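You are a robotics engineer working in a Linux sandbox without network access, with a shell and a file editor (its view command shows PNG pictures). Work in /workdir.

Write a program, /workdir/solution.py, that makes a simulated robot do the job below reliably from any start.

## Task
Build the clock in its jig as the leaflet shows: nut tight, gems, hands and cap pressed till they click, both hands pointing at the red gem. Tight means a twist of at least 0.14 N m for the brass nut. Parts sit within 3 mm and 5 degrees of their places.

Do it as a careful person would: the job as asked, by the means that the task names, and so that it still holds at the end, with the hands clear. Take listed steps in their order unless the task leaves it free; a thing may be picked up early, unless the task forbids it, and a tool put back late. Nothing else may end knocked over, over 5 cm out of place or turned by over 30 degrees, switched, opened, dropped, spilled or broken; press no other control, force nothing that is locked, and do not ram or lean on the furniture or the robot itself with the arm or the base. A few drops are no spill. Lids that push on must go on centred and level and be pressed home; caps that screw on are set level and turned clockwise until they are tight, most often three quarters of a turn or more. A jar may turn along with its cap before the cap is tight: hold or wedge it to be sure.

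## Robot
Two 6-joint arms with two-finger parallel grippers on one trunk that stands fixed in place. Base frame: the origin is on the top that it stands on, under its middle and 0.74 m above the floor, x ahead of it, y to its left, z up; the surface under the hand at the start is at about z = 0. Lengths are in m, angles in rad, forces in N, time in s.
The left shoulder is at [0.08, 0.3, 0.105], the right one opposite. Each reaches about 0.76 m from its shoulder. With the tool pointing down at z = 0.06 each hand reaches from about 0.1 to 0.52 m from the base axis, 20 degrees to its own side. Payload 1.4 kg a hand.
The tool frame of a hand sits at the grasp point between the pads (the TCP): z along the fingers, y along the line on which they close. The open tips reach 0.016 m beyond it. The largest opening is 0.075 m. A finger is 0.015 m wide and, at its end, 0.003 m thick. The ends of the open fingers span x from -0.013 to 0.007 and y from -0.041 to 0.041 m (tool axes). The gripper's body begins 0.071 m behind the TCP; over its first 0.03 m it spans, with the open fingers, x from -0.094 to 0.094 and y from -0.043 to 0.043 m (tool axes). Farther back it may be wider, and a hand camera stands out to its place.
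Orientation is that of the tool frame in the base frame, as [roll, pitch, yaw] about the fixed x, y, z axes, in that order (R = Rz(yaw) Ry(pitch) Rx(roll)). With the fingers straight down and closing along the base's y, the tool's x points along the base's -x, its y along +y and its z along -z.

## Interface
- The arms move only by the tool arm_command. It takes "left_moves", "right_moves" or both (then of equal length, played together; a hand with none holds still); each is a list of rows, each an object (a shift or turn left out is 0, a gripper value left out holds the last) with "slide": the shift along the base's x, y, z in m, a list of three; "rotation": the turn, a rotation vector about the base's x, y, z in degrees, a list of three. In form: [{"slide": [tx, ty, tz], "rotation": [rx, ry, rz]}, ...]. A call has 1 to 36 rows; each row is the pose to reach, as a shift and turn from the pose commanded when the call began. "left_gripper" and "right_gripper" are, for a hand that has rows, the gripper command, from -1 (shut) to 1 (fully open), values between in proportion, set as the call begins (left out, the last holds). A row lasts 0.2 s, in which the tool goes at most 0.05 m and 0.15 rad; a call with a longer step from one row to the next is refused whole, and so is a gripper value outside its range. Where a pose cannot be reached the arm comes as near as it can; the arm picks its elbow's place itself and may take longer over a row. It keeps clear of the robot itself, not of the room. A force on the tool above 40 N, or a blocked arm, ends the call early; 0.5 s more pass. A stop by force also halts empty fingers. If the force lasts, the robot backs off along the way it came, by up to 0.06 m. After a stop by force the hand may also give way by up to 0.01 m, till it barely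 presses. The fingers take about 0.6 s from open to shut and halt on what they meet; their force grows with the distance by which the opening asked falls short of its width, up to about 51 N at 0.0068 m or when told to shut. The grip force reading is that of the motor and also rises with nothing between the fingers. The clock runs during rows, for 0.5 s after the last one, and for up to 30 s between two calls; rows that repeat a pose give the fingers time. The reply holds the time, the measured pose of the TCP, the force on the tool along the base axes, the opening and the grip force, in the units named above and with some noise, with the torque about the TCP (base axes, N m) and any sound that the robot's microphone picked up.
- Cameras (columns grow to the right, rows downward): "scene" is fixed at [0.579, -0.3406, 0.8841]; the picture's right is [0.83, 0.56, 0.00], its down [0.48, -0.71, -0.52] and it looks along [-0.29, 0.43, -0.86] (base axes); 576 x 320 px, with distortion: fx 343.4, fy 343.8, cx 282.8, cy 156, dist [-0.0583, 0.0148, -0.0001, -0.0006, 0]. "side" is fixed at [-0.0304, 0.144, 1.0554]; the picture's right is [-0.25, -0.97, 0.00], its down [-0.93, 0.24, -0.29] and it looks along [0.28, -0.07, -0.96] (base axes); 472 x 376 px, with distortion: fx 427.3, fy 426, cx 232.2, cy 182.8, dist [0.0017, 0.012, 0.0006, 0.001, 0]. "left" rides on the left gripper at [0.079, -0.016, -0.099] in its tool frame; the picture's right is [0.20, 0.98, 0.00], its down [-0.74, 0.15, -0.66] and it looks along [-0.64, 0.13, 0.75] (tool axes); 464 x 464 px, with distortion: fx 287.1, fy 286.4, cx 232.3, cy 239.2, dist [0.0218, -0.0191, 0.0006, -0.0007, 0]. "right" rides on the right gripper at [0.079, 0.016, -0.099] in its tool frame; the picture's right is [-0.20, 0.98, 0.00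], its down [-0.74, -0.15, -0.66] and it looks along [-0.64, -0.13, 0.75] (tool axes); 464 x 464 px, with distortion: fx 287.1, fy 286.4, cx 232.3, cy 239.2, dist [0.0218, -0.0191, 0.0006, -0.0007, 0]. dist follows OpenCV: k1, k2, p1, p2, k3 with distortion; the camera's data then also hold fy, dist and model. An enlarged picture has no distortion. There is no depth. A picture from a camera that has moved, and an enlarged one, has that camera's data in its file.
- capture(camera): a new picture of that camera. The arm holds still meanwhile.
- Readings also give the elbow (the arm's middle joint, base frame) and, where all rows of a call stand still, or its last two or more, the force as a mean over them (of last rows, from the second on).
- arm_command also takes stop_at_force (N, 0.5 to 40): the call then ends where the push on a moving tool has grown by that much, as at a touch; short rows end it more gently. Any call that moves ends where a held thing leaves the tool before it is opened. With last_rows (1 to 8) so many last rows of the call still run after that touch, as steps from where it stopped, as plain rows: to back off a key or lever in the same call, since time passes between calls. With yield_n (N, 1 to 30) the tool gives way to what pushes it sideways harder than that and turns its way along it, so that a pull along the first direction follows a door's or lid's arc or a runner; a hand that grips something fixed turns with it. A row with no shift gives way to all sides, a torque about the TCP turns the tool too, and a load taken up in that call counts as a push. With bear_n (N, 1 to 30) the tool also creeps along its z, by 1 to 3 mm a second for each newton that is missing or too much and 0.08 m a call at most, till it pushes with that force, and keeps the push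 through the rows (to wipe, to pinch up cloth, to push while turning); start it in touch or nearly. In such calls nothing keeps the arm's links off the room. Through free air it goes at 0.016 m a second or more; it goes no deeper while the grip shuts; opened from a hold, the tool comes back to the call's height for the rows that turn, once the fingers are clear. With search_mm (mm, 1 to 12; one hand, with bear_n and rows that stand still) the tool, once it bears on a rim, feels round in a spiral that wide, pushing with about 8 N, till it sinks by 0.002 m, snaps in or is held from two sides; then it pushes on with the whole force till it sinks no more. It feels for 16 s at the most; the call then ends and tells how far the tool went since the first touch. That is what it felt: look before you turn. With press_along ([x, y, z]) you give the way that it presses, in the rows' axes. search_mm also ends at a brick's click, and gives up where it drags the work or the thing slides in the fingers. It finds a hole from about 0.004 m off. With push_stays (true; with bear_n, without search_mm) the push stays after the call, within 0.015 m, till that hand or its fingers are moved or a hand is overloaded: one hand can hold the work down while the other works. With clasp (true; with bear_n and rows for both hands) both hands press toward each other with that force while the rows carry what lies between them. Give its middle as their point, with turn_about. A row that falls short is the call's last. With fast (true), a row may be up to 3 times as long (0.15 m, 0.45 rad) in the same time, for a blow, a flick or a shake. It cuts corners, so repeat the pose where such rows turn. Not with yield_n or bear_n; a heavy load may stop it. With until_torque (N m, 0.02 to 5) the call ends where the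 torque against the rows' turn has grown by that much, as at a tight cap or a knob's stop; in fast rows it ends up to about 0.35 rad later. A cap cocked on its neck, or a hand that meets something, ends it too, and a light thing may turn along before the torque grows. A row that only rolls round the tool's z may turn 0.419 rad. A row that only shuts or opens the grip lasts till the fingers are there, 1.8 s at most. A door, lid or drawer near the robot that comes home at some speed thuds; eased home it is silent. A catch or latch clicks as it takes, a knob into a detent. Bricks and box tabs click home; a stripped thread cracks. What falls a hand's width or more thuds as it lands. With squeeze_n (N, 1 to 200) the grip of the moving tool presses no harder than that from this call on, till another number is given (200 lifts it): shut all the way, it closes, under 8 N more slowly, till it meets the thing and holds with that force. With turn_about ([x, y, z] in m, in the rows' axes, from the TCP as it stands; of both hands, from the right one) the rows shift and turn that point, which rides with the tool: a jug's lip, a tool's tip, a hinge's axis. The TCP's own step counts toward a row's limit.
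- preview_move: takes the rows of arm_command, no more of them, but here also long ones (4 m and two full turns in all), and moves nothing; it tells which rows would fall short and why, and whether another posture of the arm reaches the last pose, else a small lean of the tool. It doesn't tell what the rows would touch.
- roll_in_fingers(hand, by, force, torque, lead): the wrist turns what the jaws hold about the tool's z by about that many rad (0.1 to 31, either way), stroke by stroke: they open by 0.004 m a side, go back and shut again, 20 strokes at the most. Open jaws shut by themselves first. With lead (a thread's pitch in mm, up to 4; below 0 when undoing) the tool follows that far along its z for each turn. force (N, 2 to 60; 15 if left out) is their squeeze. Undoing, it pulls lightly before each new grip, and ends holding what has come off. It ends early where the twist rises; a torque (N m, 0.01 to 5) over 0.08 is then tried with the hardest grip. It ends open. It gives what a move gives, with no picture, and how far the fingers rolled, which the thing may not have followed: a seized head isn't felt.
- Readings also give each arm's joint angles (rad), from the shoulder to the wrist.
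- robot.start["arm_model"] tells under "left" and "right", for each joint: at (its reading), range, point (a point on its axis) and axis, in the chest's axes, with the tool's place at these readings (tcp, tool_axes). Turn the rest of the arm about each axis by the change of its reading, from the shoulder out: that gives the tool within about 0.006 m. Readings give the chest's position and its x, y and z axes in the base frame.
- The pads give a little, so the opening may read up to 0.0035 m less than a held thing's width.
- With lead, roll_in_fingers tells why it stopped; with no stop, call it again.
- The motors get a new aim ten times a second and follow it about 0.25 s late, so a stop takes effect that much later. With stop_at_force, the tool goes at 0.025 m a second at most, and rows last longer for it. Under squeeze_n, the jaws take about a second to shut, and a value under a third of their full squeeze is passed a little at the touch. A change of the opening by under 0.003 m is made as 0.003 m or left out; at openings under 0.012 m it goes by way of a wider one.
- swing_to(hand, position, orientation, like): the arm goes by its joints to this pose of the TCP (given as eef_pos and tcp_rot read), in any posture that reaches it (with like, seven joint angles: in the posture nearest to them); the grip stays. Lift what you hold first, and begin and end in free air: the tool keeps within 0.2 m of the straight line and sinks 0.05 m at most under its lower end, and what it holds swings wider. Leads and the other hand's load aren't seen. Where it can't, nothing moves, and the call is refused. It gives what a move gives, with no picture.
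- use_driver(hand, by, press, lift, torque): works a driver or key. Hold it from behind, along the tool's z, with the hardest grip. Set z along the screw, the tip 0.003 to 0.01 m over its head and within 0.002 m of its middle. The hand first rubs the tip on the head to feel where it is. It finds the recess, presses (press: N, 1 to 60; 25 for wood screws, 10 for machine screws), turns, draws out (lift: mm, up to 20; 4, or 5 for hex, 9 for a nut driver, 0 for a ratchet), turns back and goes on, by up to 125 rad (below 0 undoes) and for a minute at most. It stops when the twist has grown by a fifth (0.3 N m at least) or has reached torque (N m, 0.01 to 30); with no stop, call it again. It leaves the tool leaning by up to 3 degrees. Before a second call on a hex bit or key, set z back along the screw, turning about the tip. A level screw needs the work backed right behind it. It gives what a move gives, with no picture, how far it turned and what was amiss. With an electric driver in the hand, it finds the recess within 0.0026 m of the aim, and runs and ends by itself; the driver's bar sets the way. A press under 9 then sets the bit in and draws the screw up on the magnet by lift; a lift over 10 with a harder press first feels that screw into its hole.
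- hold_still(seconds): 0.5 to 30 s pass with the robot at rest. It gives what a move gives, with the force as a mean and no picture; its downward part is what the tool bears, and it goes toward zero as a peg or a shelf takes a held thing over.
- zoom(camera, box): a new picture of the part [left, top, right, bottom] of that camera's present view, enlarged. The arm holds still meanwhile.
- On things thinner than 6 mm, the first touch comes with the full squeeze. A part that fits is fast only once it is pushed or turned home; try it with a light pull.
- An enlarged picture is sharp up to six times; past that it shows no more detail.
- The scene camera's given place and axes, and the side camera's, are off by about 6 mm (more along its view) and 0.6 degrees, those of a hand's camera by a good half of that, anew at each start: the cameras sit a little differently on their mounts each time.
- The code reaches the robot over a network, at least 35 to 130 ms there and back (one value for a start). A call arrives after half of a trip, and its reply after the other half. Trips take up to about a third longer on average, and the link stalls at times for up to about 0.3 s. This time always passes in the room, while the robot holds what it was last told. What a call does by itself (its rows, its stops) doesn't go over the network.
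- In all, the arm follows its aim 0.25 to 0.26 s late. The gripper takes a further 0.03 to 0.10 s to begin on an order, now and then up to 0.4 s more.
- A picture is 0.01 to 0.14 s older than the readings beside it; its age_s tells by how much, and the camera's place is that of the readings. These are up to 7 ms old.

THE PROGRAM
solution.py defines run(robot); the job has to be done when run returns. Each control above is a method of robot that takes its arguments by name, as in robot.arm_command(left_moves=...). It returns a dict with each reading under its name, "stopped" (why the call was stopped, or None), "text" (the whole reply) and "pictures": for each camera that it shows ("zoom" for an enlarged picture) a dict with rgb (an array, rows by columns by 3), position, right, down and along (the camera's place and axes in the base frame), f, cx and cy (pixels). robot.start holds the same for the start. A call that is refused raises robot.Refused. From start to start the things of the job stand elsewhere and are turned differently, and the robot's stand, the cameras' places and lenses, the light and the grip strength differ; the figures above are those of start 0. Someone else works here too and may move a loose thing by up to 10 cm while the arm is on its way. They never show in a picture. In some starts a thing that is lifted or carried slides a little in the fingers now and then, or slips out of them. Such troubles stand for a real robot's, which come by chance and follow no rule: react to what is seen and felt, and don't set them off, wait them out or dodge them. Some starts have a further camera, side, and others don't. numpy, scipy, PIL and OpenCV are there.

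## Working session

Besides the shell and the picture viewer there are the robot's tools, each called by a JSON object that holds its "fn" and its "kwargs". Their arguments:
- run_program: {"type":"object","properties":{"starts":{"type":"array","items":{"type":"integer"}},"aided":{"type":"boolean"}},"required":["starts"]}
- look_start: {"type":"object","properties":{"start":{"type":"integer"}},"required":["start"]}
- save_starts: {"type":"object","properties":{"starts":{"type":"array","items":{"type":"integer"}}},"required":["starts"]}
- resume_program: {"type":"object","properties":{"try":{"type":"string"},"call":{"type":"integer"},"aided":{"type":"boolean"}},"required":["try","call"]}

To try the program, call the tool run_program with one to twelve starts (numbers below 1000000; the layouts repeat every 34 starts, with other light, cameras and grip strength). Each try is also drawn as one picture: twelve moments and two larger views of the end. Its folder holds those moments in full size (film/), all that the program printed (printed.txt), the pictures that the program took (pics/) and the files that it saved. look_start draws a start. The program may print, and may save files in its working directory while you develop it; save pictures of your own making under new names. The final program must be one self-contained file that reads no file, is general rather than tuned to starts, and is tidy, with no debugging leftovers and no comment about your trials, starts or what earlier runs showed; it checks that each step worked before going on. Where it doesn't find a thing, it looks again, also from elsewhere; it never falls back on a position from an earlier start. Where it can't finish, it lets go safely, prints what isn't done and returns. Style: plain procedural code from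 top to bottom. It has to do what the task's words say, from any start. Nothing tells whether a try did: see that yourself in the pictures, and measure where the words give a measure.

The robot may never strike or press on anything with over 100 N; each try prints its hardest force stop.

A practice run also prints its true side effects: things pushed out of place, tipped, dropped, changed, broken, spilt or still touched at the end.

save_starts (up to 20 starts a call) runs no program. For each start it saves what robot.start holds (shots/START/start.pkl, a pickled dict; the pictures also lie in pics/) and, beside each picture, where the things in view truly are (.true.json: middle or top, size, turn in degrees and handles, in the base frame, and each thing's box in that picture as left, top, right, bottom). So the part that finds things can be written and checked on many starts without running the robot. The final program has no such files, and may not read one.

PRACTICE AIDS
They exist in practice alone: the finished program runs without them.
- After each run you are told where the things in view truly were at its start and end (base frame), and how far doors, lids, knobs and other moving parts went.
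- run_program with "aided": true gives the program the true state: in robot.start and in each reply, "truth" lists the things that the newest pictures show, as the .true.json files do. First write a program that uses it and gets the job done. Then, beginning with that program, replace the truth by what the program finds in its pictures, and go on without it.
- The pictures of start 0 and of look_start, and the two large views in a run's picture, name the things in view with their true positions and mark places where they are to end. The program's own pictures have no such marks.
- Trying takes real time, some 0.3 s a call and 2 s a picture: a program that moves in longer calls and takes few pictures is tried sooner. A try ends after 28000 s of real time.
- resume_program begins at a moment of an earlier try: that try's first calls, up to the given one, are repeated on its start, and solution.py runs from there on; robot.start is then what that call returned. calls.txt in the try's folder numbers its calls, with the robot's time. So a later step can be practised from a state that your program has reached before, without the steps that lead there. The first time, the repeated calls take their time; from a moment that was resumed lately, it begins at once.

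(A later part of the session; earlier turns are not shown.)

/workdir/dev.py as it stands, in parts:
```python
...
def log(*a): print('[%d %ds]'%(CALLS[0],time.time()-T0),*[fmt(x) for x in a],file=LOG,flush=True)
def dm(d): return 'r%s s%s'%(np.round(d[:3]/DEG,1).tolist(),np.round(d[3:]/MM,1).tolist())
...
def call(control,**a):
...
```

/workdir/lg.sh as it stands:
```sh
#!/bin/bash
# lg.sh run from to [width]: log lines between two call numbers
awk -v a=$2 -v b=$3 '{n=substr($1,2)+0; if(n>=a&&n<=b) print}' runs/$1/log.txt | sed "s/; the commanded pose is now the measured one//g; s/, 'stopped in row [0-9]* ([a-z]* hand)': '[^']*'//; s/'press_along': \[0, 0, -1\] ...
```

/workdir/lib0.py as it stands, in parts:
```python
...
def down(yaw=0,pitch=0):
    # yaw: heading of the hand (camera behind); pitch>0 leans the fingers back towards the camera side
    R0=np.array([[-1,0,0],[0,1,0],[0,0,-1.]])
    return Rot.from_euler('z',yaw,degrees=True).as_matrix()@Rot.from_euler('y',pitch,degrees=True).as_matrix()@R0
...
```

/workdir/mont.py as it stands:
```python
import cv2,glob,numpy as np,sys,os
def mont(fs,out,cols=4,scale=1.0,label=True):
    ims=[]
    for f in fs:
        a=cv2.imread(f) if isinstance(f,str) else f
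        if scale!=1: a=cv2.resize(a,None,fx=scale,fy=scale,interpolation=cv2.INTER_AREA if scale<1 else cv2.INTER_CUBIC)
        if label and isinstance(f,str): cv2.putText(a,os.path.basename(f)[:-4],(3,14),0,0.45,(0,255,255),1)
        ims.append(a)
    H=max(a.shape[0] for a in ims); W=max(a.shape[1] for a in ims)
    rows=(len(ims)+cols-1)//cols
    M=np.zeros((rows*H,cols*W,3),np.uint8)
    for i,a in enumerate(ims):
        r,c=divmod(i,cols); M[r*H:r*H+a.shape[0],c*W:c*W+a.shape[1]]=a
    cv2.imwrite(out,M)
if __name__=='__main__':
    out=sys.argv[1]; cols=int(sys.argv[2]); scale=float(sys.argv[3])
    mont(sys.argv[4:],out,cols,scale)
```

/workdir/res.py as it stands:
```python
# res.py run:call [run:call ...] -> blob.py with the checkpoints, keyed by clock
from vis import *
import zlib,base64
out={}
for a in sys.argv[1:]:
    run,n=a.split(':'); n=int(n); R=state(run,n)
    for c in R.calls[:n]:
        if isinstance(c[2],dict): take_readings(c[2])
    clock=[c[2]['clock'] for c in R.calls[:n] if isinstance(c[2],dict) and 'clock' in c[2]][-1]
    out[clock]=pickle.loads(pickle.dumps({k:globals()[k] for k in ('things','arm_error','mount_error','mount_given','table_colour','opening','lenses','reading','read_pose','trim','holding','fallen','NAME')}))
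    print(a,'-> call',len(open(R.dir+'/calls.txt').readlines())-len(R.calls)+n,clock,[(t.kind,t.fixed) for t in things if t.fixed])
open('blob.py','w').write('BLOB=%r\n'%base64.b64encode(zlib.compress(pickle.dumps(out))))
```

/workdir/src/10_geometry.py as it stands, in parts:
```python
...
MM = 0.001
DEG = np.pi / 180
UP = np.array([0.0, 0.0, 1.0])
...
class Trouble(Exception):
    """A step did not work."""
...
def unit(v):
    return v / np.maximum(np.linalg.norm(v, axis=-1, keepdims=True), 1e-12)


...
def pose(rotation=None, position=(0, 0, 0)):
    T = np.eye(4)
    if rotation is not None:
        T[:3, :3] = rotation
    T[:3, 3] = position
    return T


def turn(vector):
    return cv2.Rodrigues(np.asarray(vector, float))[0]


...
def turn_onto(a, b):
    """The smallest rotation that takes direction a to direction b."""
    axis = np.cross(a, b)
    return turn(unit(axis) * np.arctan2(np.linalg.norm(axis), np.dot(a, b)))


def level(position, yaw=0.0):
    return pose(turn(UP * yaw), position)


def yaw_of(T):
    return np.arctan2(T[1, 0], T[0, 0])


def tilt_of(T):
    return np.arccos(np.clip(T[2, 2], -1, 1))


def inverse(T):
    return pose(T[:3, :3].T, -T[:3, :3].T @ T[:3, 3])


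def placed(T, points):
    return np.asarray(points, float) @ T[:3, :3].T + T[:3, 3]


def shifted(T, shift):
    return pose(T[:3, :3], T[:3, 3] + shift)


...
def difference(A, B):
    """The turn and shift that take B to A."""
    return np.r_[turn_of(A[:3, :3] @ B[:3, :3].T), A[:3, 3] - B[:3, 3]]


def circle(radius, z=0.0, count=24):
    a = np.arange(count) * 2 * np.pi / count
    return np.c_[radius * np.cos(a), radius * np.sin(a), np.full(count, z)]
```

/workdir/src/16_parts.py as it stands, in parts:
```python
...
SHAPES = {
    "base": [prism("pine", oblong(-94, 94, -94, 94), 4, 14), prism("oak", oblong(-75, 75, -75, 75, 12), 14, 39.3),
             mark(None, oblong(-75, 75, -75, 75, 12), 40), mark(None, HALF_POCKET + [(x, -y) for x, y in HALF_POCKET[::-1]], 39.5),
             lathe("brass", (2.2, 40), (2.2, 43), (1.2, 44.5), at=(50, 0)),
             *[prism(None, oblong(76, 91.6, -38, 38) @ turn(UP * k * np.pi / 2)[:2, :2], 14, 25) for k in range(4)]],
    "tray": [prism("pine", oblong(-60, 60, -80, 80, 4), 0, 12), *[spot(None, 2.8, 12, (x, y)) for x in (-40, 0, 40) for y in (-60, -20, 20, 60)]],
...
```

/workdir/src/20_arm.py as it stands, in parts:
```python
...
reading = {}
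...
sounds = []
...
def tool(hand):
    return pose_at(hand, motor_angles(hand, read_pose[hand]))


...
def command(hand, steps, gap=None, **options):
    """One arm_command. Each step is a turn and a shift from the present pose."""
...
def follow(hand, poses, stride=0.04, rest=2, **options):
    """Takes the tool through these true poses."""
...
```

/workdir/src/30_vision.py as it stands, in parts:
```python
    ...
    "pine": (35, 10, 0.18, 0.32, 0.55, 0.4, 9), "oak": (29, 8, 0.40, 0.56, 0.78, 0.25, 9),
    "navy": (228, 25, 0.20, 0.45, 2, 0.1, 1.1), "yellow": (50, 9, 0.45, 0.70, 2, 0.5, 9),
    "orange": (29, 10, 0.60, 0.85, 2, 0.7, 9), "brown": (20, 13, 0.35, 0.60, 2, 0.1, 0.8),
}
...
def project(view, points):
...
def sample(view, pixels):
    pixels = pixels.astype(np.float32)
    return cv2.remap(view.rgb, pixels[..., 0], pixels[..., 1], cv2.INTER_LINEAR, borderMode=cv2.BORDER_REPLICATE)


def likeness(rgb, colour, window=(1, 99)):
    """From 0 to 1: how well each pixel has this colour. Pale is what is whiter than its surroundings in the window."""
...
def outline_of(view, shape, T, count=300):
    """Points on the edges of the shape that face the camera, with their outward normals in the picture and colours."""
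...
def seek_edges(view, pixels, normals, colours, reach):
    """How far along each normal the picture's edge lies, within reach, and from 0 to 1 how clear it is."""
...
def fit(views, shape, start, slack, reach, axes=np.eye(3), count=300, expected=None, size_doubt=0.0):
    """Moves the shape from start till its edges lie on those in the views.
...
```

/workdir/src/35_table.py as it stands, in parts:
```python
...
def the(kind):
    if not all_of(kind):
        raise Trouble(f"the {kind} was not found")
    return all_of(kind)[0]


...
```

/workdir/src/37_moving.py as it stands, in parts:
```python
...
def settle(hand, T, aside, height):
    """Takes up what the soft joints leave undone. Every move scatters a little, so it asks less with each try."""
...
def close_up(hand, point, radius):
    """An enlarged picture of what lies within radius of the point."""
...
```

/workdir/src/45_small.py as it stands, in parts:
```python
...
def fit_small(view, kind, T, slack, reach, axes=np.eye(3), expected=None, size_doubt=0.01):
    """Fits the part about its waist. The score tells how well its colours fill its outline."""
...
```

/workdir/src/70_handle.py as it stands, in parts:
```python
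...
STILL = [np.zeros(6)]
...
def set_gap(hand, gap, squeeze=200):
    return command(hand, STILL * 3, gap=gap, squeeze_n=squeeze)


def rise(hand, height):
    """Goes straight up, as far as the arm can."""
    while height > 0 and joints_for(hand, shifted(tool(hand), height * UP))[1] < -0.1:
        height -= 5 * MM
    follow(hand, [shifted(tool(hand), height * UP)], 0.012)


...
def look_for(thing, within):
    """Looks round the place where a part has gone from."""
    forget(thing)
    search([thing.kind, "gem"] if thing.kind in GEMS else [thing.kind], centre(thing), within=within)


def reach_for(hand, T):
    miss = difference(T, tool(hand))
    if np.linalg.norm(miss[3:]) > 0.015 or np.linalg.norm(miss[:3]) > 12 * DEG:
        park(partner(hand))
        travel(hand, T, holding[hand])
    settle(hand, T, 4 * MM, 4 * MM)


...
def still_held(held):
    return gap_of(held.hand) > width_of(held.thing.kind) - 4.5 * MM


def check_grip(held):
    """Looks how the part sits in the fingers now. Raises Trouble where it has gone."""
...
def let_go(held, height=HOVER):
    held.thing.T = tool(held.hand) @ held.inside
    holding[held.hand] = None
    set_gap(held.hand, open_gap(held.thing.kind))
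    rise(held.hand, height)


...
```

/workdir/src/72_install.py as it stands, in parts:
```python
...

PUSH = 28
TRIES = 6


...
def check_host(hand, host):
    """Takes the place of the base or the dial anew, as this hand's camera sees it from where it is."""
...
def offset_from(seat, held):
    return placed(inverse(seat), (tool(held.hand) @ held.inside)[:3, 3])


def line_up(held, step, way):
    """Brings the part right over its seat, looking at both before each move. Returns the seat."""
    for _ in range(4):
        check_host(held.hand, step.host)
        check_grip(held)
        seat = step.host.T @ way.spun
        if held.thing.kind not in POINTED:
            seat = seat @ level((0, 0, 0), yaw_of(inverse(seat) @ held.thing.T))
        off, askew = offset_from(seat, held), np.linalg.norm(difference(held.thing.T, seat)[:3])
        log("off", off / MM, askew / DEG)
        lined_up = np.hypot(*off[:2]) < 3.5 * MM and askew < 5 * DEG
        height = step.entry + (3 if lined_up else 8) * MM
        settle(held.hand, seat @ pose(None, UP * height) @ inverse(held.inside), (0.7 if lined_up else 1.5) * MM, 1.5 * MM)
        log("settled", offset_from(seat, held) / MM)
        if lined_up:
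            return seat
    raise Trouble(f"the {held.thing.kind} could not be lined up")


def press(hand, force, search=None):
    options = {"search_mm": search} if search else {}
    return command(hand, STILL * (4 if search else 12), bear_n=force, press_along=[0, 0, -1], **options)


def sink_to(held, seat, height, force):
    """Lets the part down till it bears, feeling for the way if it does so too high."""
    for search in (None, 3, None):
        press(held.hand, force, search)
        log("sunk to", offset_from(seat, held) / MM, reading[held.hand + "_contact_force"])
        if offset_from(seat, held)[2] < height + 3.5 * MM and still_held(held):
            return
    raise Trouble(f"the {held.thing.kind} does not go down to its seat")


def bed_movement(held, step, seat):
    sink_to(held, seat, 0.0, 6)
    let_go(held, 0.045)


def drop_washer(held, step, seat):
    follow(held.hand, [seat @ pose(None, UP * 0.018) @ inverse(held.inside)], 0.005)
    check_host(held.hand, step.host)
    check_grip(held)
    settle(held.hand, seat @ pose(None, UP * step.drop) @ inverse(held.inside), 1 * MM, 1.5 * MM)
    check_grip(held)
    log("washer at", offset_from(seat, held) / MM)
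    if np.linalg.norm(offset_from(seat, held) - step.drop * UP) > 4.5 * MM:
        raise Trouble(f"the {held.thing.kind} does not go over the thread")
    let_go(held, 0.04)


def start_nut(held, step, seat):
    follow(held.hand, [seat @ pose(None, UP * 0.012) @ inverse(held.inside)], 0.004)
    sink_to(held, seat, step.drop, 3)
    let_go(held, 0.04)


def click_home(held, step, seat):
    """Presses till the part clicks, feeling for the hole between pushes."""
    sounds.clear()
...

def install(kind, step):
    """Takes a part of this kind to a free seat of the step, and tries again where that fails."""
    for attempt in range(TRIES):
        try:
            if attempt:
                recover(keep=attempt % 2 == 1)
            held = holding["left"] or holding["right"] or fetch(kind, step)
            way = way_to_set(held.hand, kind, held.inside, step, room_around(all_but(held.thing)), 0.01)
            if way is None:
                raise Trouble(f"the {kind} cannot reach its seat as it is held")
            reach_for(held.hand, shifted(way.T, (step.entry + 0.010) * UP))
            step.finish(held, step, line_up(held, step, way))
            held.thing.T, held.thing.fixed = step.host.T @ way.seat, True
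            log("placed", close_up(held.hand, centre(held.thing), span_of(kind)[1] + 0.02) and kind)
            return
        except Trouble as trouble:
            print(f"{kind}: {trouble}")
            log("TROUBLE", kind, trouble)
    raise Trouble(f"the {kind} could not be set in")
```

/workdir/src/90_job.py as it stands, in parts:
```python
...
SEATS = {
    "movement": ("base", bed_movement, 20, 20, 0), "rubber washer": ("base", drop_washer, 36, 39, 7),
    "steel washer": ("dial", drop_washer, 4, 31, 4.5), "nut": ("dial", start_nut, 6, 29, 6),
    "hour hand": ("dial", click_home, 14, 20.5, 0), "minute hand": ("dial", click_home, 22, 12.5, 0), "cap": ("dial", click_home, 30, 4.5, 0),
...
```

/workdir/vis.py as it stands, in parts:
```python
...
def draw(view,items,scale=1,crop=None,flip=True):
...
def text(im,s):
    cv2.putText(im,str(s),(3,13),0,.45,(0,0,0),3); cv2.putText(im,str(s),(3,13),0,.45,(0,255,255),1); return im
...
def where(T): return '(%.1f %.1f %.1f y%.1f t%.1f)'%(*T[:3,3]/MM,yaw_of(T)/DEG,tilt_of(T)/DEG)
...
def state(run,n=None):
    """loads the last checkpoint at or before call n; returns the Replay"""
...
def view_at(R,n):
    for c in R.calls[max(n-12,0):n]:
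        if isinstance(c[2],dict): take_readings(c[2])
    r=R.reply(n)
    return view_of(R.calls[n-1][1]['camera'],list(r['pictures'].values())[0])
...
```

```bash
cd /workdir; ./lg.sh 027_start2 319 323; echo; ./lg.sh 027_start16 43 125; echo; ./lg.sh 027_start6 43 120
```

```text
[319 1338s] gap 14.6 r[0.1,0.1,-0.3] s[-1.3,-0.7,1.4]
[321 1340s] in hand blue gem q 0.78 s 0.73 r[0.6,0.5,0.3] s[-1.0,0.0,-0.3] [-0.7,0.1,12.3]

[44 163s] search ['movement'] [160.0,175.1,0.0] 1 [('movement','(175.1 172.9 0.2 y115.8 t0.3)')]
[44 163s] plan movement (175.1 172.9 0.2 y115.8 t0.3) left (175.5 172.8 35.2 y175.8 t179.7) lean 0.0 direct True 0.14
[48 169s] inspect left movement (178.2 170.4 -0.0 y116.2 t0.2) q 0.71 s 0.52 moved [2.9,-2.5,-0.3] sunk 0.13
[52 174s] gap 6.3 r[-0.2,0.2,0.2] s[0.1,-0.3,0.3]
[54 177s] in hand movement q 0.7 s 0.54 r[-0.1,-0.0,0.7] s[0.4,0.2,-1.1] [0.8,0.1,8.5]
[57 187s] host base q 0.46 r[0.4,0.1,-0.2] s[1.6,0.4,-1.0]
[58 188s] in hand movement q 0.68 s 0.46 r[-0.4,0.4,0.1] s[0.3,0.1,-0.5] [0.9,0.1,8.0]
[58 188s] off [-2.8,1.9,30.3] 0.34
[60 191s] settled [-0.1,-0.6,22.8]
[61 195s] sunk to [0.8,-0.3,0.0] [0.1,-1.4,11.6]
[64 200s] placed movement
[64 200s] CHECKPOINT movement
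[64 200s] plan rubber washer (418.1 7.8 18.0 y-1.1 t0.1) left (417.7 8.1 32.4 y137.8 t170.0) lean 10.0 direct True 0.39
[67 206s] inspect left rubber washer (418.6 7.6 17.2 y0.2 t1.6) q 0.82 s 0.93 moved [0.5,-0.1,-0.8] sunk 1.09
[74 216s] gap 23.4 r[0.0,0.1,0.0] s[-1.4,-0.6,-0.5]
[76 219s] in hand rubber washer q 0.73 s 0.82 r[0.2,0.4,0.3] s[-1.3,0.2,0.1] [0.5,0.2,13.5]
[78 226s] host base q 0.51 r[-0.3,0.0,0.5] s[0.1,-0.1,0.2]
[79 226s] in hand rubber washer q 0.74 s 0.87 r[0.1,-0.1,0.1] s[-0.0,-0.0,0.1] [0.5,0.1,13.5]
[79 226s] off [-0.2,2.3,49.7] 0.78
[82 232s] settled [0.1,-0.4,41.7]
[84 237s] host base q 0.49 r[-0.1,-0.0,-0.3] s[-0.4,-1.5,-0.2]
[85 238s] in hand rubber washer q 0.73 s 0.88 r[0.2,-2.5,0.1] s[-0.0,-0.1,-0.2] [0.6,0.1,13.3]
[88 245s] in hand rubber washer q 0.7 s 0.67 r[-0.9,-12.0,0.1] s[-1.2,0.1,-6.2] [-0.2,0.2,7.2]
[88 245s] washer at [0.3,0.3,13.2]
[88 245s] TROUBLE rubber washer the rubber washer does not go over the thread
[89 249s] TROUBLE rubber washer the rubber washer cannot reach its seat as it is held
[90 252s] lay (109.1 43.6 14.5 y100.9 t150.0) (110.2 38.9 6.7 y-29.6 t34.1)
[92 260s] in hand rubber washer q 0.6 s 0.27 r[-2.0,-11.4,-0.2] s[0.2,-0.1,0.5] [0.4,0.1,7.7]
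[94 264s] TROUBLE rubber washer something is in the way of the left hand
[95 267s] TROUBLE rubber washer the rubber washer cannot reach its seat as it is held
[96 270s] lay (109.9 40.3 13.8 y100.9 t175.0) (110.2 39.3 4.2 y-33.0 t20.7)
[98 275s] in hand rubber washer q 0.59 s 0.31 r[-0.5,0.7,0.4] s[0.2,-0.0,-0.4] [0.6,0.0,7.3]
[104 287s] inspect left rubber washer (109.6 40.1 0.6 y-2.0 t0.8) q 0.79 s 0.93 moved [-0.5,-1.4,-7.5] sunk -0.47
[104 288s] plan rubber washer (109.6 40.1 0.2 y-2.0 t0.8) left (109.5 40.7 17.2 y102.4 t174.2) lean 5.0 direct True 0.94
[106 290s] inspect left rubber washer (109.8 40.5 0.3 y0.7 t0.5) q 0.77 s 0.92 moved [0.2,0.4,0.2] sunk -0.24
[109 296s] gap 21.5 r[-0.3,-0.3,-0.0] s[0.2,-0.5,-0.1]
[111 300s] in hand rubber washer q 0.54 s 0.37 r[0.2,-2.8,0.2] s[-1.3,0.3,1.3] [-1.2,0.3,16.6]
[114 311s] host base q 0.52 r[0.3,-0.1,0.3] s[-0.9,1.8,0.1]
[115 312s] in hand rubber washer q 0.81 s 0.74 r[0.5,-3.7,0.1] s[-0.5,-0.1,0.7] [-1.6,0.2,17.3]
[115 312s] off [-1.0,-1.8,48.7] 3.7
[117 316s] settled [-0.2,0.7,42.1]
[119 322s] host base q 0.51 r[-0.3,0.1,-0.2] s[0.1,-1.2,0.1]
[119 322s] TROUBLE rubber washer the rubber washer slipped out of the fingers
[123 329s] search ['rubber washer'] [320.0,174.5,38.8] 1 []
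[125 331s] search ['rubber washer'] [360.0,134.5,38.8] 1 [('rubber washer','(322.8 185.0 38.8 y-1.0 t0.3)')]
[125 332s] plan rubber washer (322.8 185.0 38.8 y-1.0 t0.3) left (322.5 185.2 55.8 y153.9 t175.2) lean 5.0 direct True 1.33

[45 169s] inspect left movement (144.7 512.3 -0.0 y-164.3 t0.0) q 0.7 s 0.57 moved [-0.4,2.1,-0.3] sunk 0.03
[48 173s] gap 6.2 r[-0.1,0.2,-0.4] s[-0.4,-1.2,0.1]
[50 176s] in hand movement q 0.74 s 0.58 r[-0.4,0.4,-0.5] s[0.9,0.2,-0.2] [2.2,0.1,9.8]
[53 192s] host base q 0.44 r[0.1,0.3,-0.1] s[0.6,0.6,-0.4]
[54 192s] in hand movement q 0.77 s 0.55 r[0.0,-0.2,-0.0] s[0.1,-0.0,-0.2] [2.4,0.1,9.6]
[54 192s] off [-3.1,-1.5,32.5] 1.3
[56 196s] settled [-0.0,-0.3,21.9]
[57 200s] sunk to [0.9,0.5,-0.6] [-0.8,-1.6,12.8]
[60 205s] placed movement
[60 205s] CHECKPOINT movement
[60 206s] plan rubber washer (413.3 158.7 18.0 y-1.1 t0.0) left (413.6 158.6 31.5 y152.6 t180.0) lean 0.0 direct True 0.01
[63 212s] inspect left rubber washer (412.7 158.6 18.8 y-1.1 t1.3) q 0.84 s 0.95 moved [-0.7,-0.0,0.8] sunk -0.54
[67 219s] gap 22.2 r[0.1,0.2,-0.4] s[-0.2,-0.3,-0.9]
[69 223s] in hand rubber washer q 0.68 s 0.31 r[5.5,-5.0,0.4] s[-1.0,0.0,-0.1] [-0.7,0.2,12.0]
[72 231s] host base q 0.5 r[0.2,0.4,0.1] s[-1.7,1.7,-0.1]
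[73 232s] in hand rubber washer q 0.8 s 0.85 r[1.5,-1.2,-0.3] s[0.3,-0.2,-0.5] [-0.3,0.0,11.6]
[73 232s] off [0.0,-1.3,49.6] 2.42
[75 236s] settled [-0.4,0.6,42.2]
[77 241s] host base q 0.5 r[-0.1,-0.5,-0.2] s[1.5,-1.5,-0.7]
[78 242s] in hand rubber washer q 0.77 s 0.85 r[0.5,-0.7,-0.5] s[-0.1,-0.0,-0.1] [-0.4,-0.0,11.5]
[80 248s] in hand rubber washer q 0.65 s 0.67 r[5.6,-12.7,2.3] s[-1.1,-0.1,-1.7] [-1.1,0.1,9.9]
[80 248s] washer at [1.4,-1.5,7.8]
[83 253s] placed rubber washer
[83 253s] CHECKPOINT rubber washer
[87 266s] watch base 0.48 (327.7 326.3 0.5 y-0.4 t0.6) r[-0.2,0.4,0.8] s[-4.0,0.2,1.7] False
[88 268s] dial plan 70.0 115.0 16.0 [95.0,10.0]
[90 274s] host dial q 0.54 r[0.2,-0.2,-0.2] s[-0.5,-1.6,2.1]
[93 277s] host dial q 0.5 r[0.1,-0.1,0.0] s[-0.9,0.5,-0.1]
[98 290s] dial gap 3.8
[100 300s] watch dial 0.36 (335.6 330.0 91.0 y-18.8 t11.4) r[0.5,0.0,0.9] s[2.8,1.0,-3.8] True
[100 300s] dial off [7.0,3.7,50.5] 11.02
[104 307s] watch dial 0.37 (327.3 324.1 85.5 y-20.1 t10.8) r[-0.1,0.0,-0.3] s[-0.2,-1.9,0.3] True
[104 307s] dial off [-1.2,-2.2,45.0] 10.5
[106 310s] watch dial 0.39 (327.7 325.2 83.5 y-20.2 t11.0) r[0.1,-0.0,-0.1] s[0.2,-0.4,0.3] True
[106 310s] dial off [-0.8,-1.1,43.0] 10.63
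[108 313s] watch dial 0.39 (328.1 327.0 68.0 y-19.7 t10.7) r[0.0,0.0,0.0] s[-0.0,0.0,0.5] True
[108 313s] dial off [-0.3,0.6,27.5] 10.35
[110 317s] watch dial 0.29 (328.2 327.4 59.0 y-13.9 t10.8) r[0.9,-0.2,5.8] s[-0.1,0.6,0.1] True
[110 317s] STOPPED the dial is not where it should be
[111 335s]   > arm_command {} {'the left upper arm leant on something,up to 6 N': ''}
[112 355s]   > arm_command {} {'the left upper arm leant on something,up to 6 N': ''}
[113 361s]   > arm_command {} {'the left upper arm leant on something,up to 6 N': ''}
```

```bash
cd /workdir; cat > m2.py <<'EOF'
# m2.py size cols run:call,call ...
from vis import *
sz=int(sys.argv[1]); ims=[]
for a in sys.argv[3:]:
    run,ns=a.split(':'); R=state(run)
    for n in eval('['+ns+']'):
        v=view_at(R,n); ims.append(text(cv2.resize(draw(v,[]),(sz,sz),interpolation=cv2.INTER_AREA),f'{run[4:]} {n} {v.camera[0]}'))
mont(ims,'v/a.png',int(sys.argv[2]))
EOF
python3 m2.py 360 5 027_start6:83,87,100,108,110 027_start1:106,174,133,139,144
```

```text
(no output)
```

View /workdir/v/a.png

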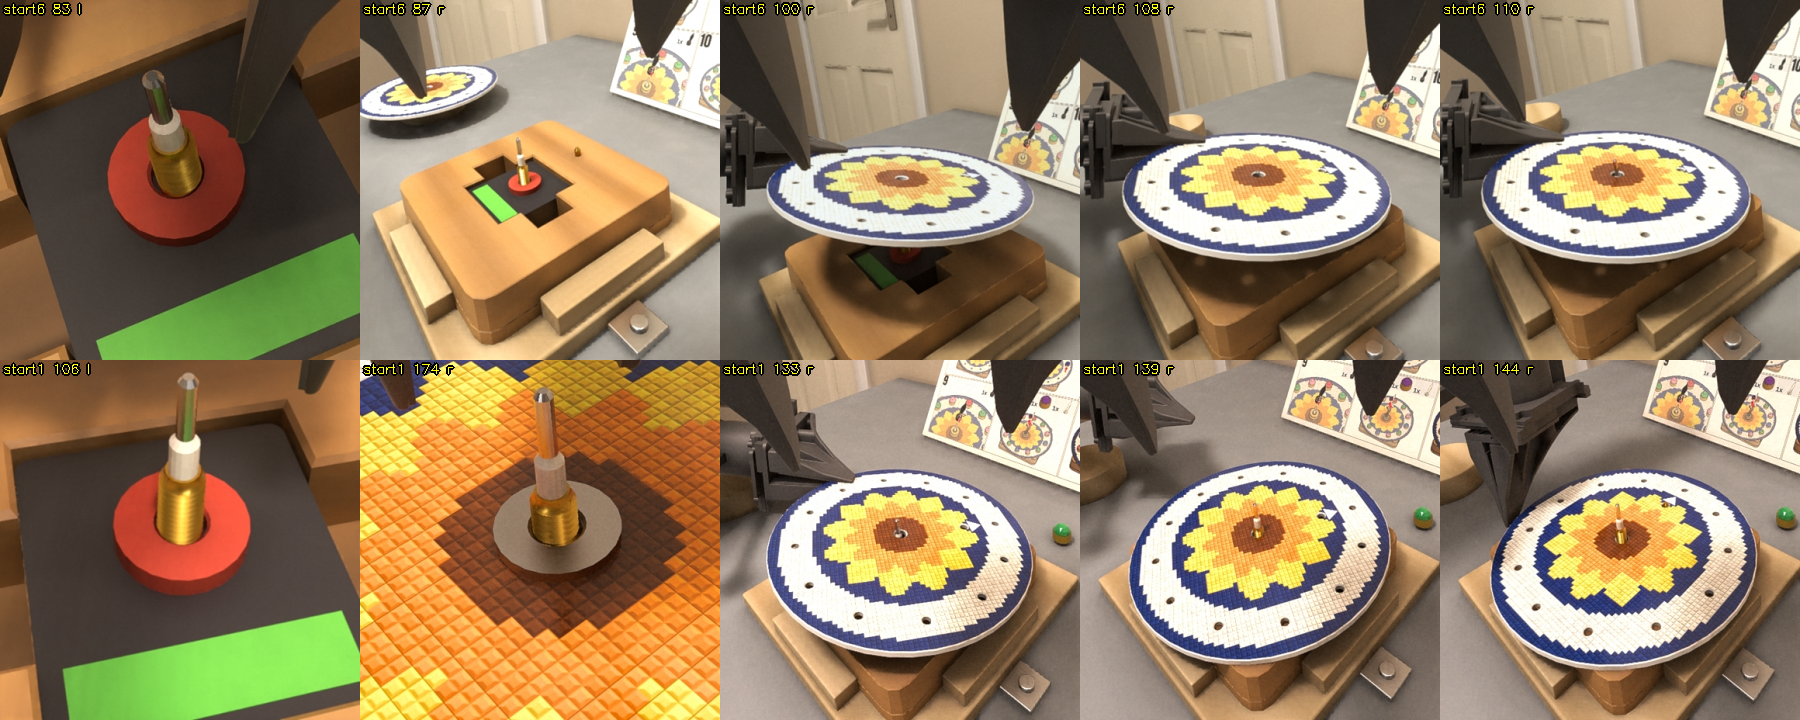

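```bash
cd /workdir; cat > k3.py <<'EOF'
from vis import *
R=state('027_start6',83); v=view_at(R,110)
for T in (pose(turn_onto(UP,unit(np.array([0,0,1.])))),):
    pass
R2=state('027_start6',83)
v8=view_at(R,108)
import itertools
# dial near (328,327,58), yaw -19.7, tilt 10.7 : find tilt direction by search
best=None
for az in range(0,360,30):
    T=pose(turn(np.array([np.cos(az*DEG),np.sin(az*DEG),0])*10.7*DEG)@turn(UP*-19.7*DEG),[.3281,.327,.068])
    f=fit([v8],SHAPES['dial'],T,[4*DEG]*3+[.01]*3,4*MM)
    if best is None or f.quality>best.quality: best=f
print(best.quality,where(best.T))
f=fit([v],SHAPES['dial'],shifted(best.T,-0.0095*UP),[4*DEG]*3+[.01]*3,4*MM); print(f.quality,where(f.T))
P,N,C=outline_of(v,SHAPES['dial'],f.T,300); m,c=seek_edges(v,project(v,P),N,C,2.0)
for col in set(C): print(col or '-',(C==col).sum(),c[C==col].mean().round(2),np.abs(m[C==col]).mean().round(2))
for rad,name in ((10,'brown'),(25,'orange'),(44,'yellow'),(61,'navy'),(70,'white')):
    rgb=sample(v,project(v,placed(f.T,circle(rad*MM,4*MM)))[None]); print(name,np.median(cv2.cvtColor(rgb,cv2.COLOR_RGB2HSV)[0],axis=0),likeness(rgb,name).mean())
# washers after release
for run,n,kind,z,host in (('027_start6',83,'rubber washer',36,'base'),('027_start1',106,'rubber washer',36,'base'),('027_start2',95,'rubber washer',36,'base'),('027_start1',174,'steel washer',4,'dial'),('027_start1',208,'nut',12,'dial')):
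    R=state(run,n); v=view_at(R,n); seat=the(host).T@level(z*MM*UP)
    for h in (0,5,10):
        f=fit_small(v,kind,shifted(seat,h*MM*UP),[5*DEG]*3+[2*MM,2*MM,3*MM],2*MM); print(run,kind,h,where(inverse(seat)@f.T),round(f.quality,2),round(f.score,2))
EOF
python3 k3.py
```

```text
0.3904204673862031 (328.1 327.0 68.0 y-19.7 t10.7)
0.3886901340782397 (328.3 327.4 58.9 y-19.8 t10.7)
- 62 0.92 0.42
yellow 53 0.21 0.46
white 72 0.85 0.36
navy 53 0.75 0.71
brown 16 0.22 0.59
orange 44 0.17 0.38
brown [21.38  0.61  0.97] 0.14262904
orange [37.39  0.54  1.6 ] 0.01044184
yellow [65.1   0.41  1.66] 0.0030376464
navy [235.25   0.39   0.88] 0.5897595
white [210.35   0.09   1.76] 1.0
027_start6 rubber washer 0 (-0.5 0.0 1.3 y0.3 t1.5) 0.79 0.68
027_start6 rubber washer 5 (-1.0 0.0 3.2 y-0.6 t11.1) 0.6 0.62
027_start6 rubber washer 10 (-1.3 0.1 7.5 y1.6 t3.7) 0.39 0.53
027_start1 rubber washer 0 (0.4 -0.3 1.5 y0.1 t0.6) 0.75 0.68
027_start1 rubber washer 5 (-0.0 -0.1 2.1 y0.2 t0.6) 0.75 0.69
027_start1 rubber washer 10 (-1.1 0.2 8.8 y-0.2 t8.7) 0.21 0.25
027_start2 rubber washer 0 (-1.9 -1.2 2.1 y-0.1 t0.3) 0.82 0.68
027_start2 rubber washer 5 (-2.2 -1.2 2.6 y-8.5 t0.6) 0.81 0.69
027_start2 rubber washer 10 (-1.5 0.2 15.3 y-1.5 t14.9) 0.12 -0.16
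027_start1 steel washer 0 (2.6 -1.3 -0.2 y-0.0 t0.1) 0.77 0.43
027_start1 steel washer 5 (-0.5 -0.3 5.8 y1.5 t6.6) 0.28 -0.37
027_start1 steel washer 10 (-0.2 -0.8 10.1 y3.5 t9.9) 0.29 -0.56
027_start1 nut 0 (-0.6 2.1 -1.1 y-8.1 t0.9) 0.52 0.17
027_start1 nut 5 (-0.6 2.0 4.3 y0.6 t5.7) 0.5 0.33
027_start1 nut 10 (-1.7 0.1 10.5 y-4.7 t17.1) 0.38 0.15
```

```bash
cd /workdir; python3 - <<'EOF'
def sub(p,a,b,n=1):
    s=open(p).read(); assert a in s,(p,a); open(p,'w').write(s.replace(a,b) if n==0 else s.replace(a,b,n))
p='src/30_vision.py'
sub(p,'"navy": (228, 25, 0.20, 0.45, 2, 0.1, 1.1), "yellow": (50, 9, 0.45, 0.70, 2, 0.5, 9),','"navy": (228, 25, 0.15, 0.40, 2, 0.1, 1.3), "yellow": (56, 14, 0.22, 0.50, 2, 0.4, 9),')
sub(p,'"orange": (29, 10, 0.60, 0.85, 2, 0.7, 9), "brown": (20, 13, 0.35, 0.60, 2, 0.1, 0.8),','"orange": (29, 13, 0.30, 0.58, 2, 0.6, 9), "brown": (20, 13, 0.30, 0.55, 2, 0.1, 1.0),')

p='src/72_install.py'
s=open(p).read(); a=s.index("def press(hand"); b=s.index("def install(")
s=s[:a]+'''def press(hand, force, search=None):
    """Bears down. With a search it feels round first, and returns whether that found a way in."""
    options = {"search_mm": search} if search else {}
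    reply = command(hand, STILL * (4 if search else 10), bear_n=force, press_along=[0, 0, -1], **options)
    return "sank" in str(reply["stopped"])


def sink_to(held, seat, height, force):
    """Lets the part down till it bears, feeling for the way if it does so too high."""
    for search in (None, None, SEARCH, None):
        press(held.hand, force, search)
        log("sunk to", offset_from(seat, held) / MM, reading[held.hand + "_contact_force"])
        if offset_from(seat, held)[2] < height + 3.5 * MM and still_held(held):
            return
    raise Trouble(f"the {held.thing.kind} does not go down to its seat")


def press_on_top(hand, thing, seat, force):
    """Pushes the part down with the finger tips, which straddle the shaft where that stands out."""
    gap, top = TOPS.get(thing.kind, (0, 13.2))
    R = tool(hand)[:3, :3]
    lowest = [np.clip(-60 * R[2, 0], -5, 5) * MM, 0, 0.016]
    set_gap(hand, gap * MM)
    for height, allowed in ((0.018, 2 * MM), (0.008, 0.8 * MM)):
        settle(hand, pose(R, placed(seat, UP * (top * MM + height)) - R @ lowest), allowed, 2 * MM)
    press(hand, force)
    log("pressed on top", placed(inverse(seat), placed(tool(hand), lowest)) / MM, reading[hand + "_contact_force"])
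    rise(hand, 0.03)


def bed_movement(held, step, seat):
    sink_to(held, seat, 0.0, 6)
    let_go(held, 0.045)


def lies_home(hand, kind, seat):
    view = close_up(hand, seat[:3, 3], 0.03)
    found = max((fit_small(view, kind, shifted(seat, height * MM * UP), [5 * DEG] * 3 + [2 * MM, 2 * MM, 3 * MM], 2 * MM) for height in (0, 4)),
                key=lambda found: found.quality)
    lies = inverse(seat) @ found.T
    log("lies", lies, found.quality, found.score)
    return found.quality > 0.5 and np.linalg.norm(lies[:3, 3]) < 5.5 * MM and tilt_of(lies) < 5 * DEG


def drop_washer(held, step, seat):
    """Lets the washer go on the shaft, just over the thread, and sees that it slides down."""
    follow(held.hand, [seat @ pose(None, UP * step.drop) @ inverse(held.inside)], 0.005)
    check_grip(held)
    log("washer at", offset_from(seat, held) / MM)
    if np.hypot(*offset_from(seat, held)[:2]) > 4.5 * MM:
        raise Trouble(f"the {held.thing.kind} does not go over the shaft")
    let_go(held, step.entry - step.drop + 0.008)
    if not lies_home(held.hand, held.thing.kind, seat):
        press_on_top(held.hand, held.thing, seat, 3)
        if not lies_home(held.hand, held.thing.kind, seat):
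            look_for(held.thing, 0.1)
            raise Trouble(f"the {held.thing.kind} does not lie on its seat")


def start_nut(held, step, seat):
    follow(held.hand, [seat @ pose(None, UP * 0.014) @ inverse(held.inside)], 0.004)
    sink_to(held, seat, step.drop, 3)
    let_go(held, 0.04)


def clicked():
    return any("snap" in sound or "click" in sound for sound in sounds)


def click_home(held, step, seat):
    """Feels for the hole and presses till the part clicks. One that is in but has not clicked is let go and pressed on top."""
    hand, kind = held.hand, held.thing.kind
    sounds.clear()
    went_in = press(hand, PUSH, SEARCH)
    log("pressed to", offset_from(seat, held) / MM, reading[hand + "_contact_force"])
    if went_in and not clicked() and offset_from(seat, held)[2] > 5 * MM:
        went_in = press(hand, PUSH, SEARCH)
        log("pressed to", offset_from(seat, held) / MM, reading[hand + "_contact_force"])
    if not clicked():
        press(hand, PUSH)
        log("pressed to", offset_from(seat, held) / MM, reading[hand + "_contact_force"])
        call("hold_still", seconds=0.6)
        log("relaxed to", offset_from(seat, held) / MM, reading[hand + "_contact_force"])
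    if not (clicked() or went_in):
        raise Trouble(f"the {kind} does not find its way in")
    check_host(hand, step.host)
    check_grip(held)
    log("home at", offset_from(step.host.T @ held.way.spun, held) / MM, dm(difference(held.thing.T, seat)), yaw_of(inverse(step.host.T) @ held.thing.T) / DEG)
    let_go(held, 0.025)
    for _ in range(2):
        if not clicked():
            press_on_top(hand, held.thing, seat, PUSH)
    if not clicked():
        held.thing.T = seat
        raise Trouble(f"the {kind} did not click")


'''+s[b:]
s=s.replace('''PUSH = 28
TRIES = 6
''','''PUSH, SEARCH, TRIES = 28, 6, 6
# The gap between the finger tips for pressing on a part, and the height of its top, in mm.
TOPS = {"rubber washer": (13, 4), "steel washer": (13, 2), "hour hand": (6, 8), "minute hand": (6, 8), "cap": (0, 12)}
''')
s=s.replace("            reach_for(held.hand, shifted(way.T, (step.entry","            held.way = way\n            reach_for(held.hand, shifted(way.T, (step.entry")
s=s.replace("(0.7 if lined_up else 1.5) * MM, 1.5 * MM)","(0.9 if lined_up else 1.8) * MM, 2 * MM)")
open(p,'w').write(s)
p='src/90_job.py'
sub(p,'drop_washer, 36, 39, 7)','drop_washer, 36, 39, 21)')
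sub(p,'drop_washer, 4, 31, 4.5)','drop_washer, 4, 31, 13)')
EOF
python3 k3.py | head -13; echo 'def run(r): go_on(r)' > exp.py; python3 res.py 027_start1:302; ./mk.sh blob.py exp.py
```

```text
0.5505969870677894 (328.1 327.1 67.9 y-19.7 t10.7)
0.5467462765818296 (328.4 327.5 58.9 y-19.8 t10.7)
- 62 0.92 0.41
brown 16 0.79 0.48
navy 53 0.82 0.69
orange 44 0.72 0.42
white 72 0.86 0.4
yellow 53 0.9 0.47
brown [21.38  0.61  0.97] 0.58184785
orange [37.38  0.54  1.6 ] 0.79817843
yellow [65.15  0.41  1.66] 0.68397504
navy [235.28   0.39   0.88] 0.7464571
white [210.35   0.09   1.76] 1.0
027_start1:302 -> call 302 664.2 [('base', True), ('dial', True), ('rubber washer', True), ('nut', True), ('steel washer', True), ('red gem', True), ('movement', True)]
```

```bash
cd /workdir && ls && wc -l src/* && cat mk.sh
```

```text
__pycache__
a1.py
a2.py
a3.py
a4.py
a5.py
a6.py
a7.py
a8.py
blob.py
c1.py
c2.py
cam0.py
d1.py
d2.py
dev.py
exp.py
f1.py
f2.py
f3.py
f4.py
f5.py
f6.py
f7.py
h1.py
h2.py
j1.py
j2.py
k1.py
k2.py
k3.py
lg.sh
lib0.py
log.txt
m1.py
m2.py
mk.sh
mont.py
none.py
pics
replay.py
res.py
runs
s1.py
s2.py
shapefit.py
shots
solution.py
src
src_old
start0
t1.py
t2.py
t3.py
t4.py
t5.py
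t6.py
t7.py
tab.py
tab2.py
v
vis.py
   90 src/10_geometry.py
   40 src/15_shapes.py
   45 src/16_parts.py
  130 src/20_arm.py
  294 src/30_vision.py
   66 src/35_table.py
  119 src/37_moving.py
  110 src/40_survey.py
  159 src/45_small.py
   79 src/50_search.py
  131 src/60_plan.py
  187 src/70_handle.py
  171 src/72_install.py
  152 src/75_dial.py
   39 src/80_nut.py
   63 src/90_job.py
 1875 total
#!/bin/bash
# mk.sh [experiment]: concatenates the sources into solution.py
cd /workdir
if [ -n "$1" ]; then cat src/*.py dev.py "$@" > solution.py; else cat src/*.py > solution.py; fi
python3 -m py_compile solution.py
```

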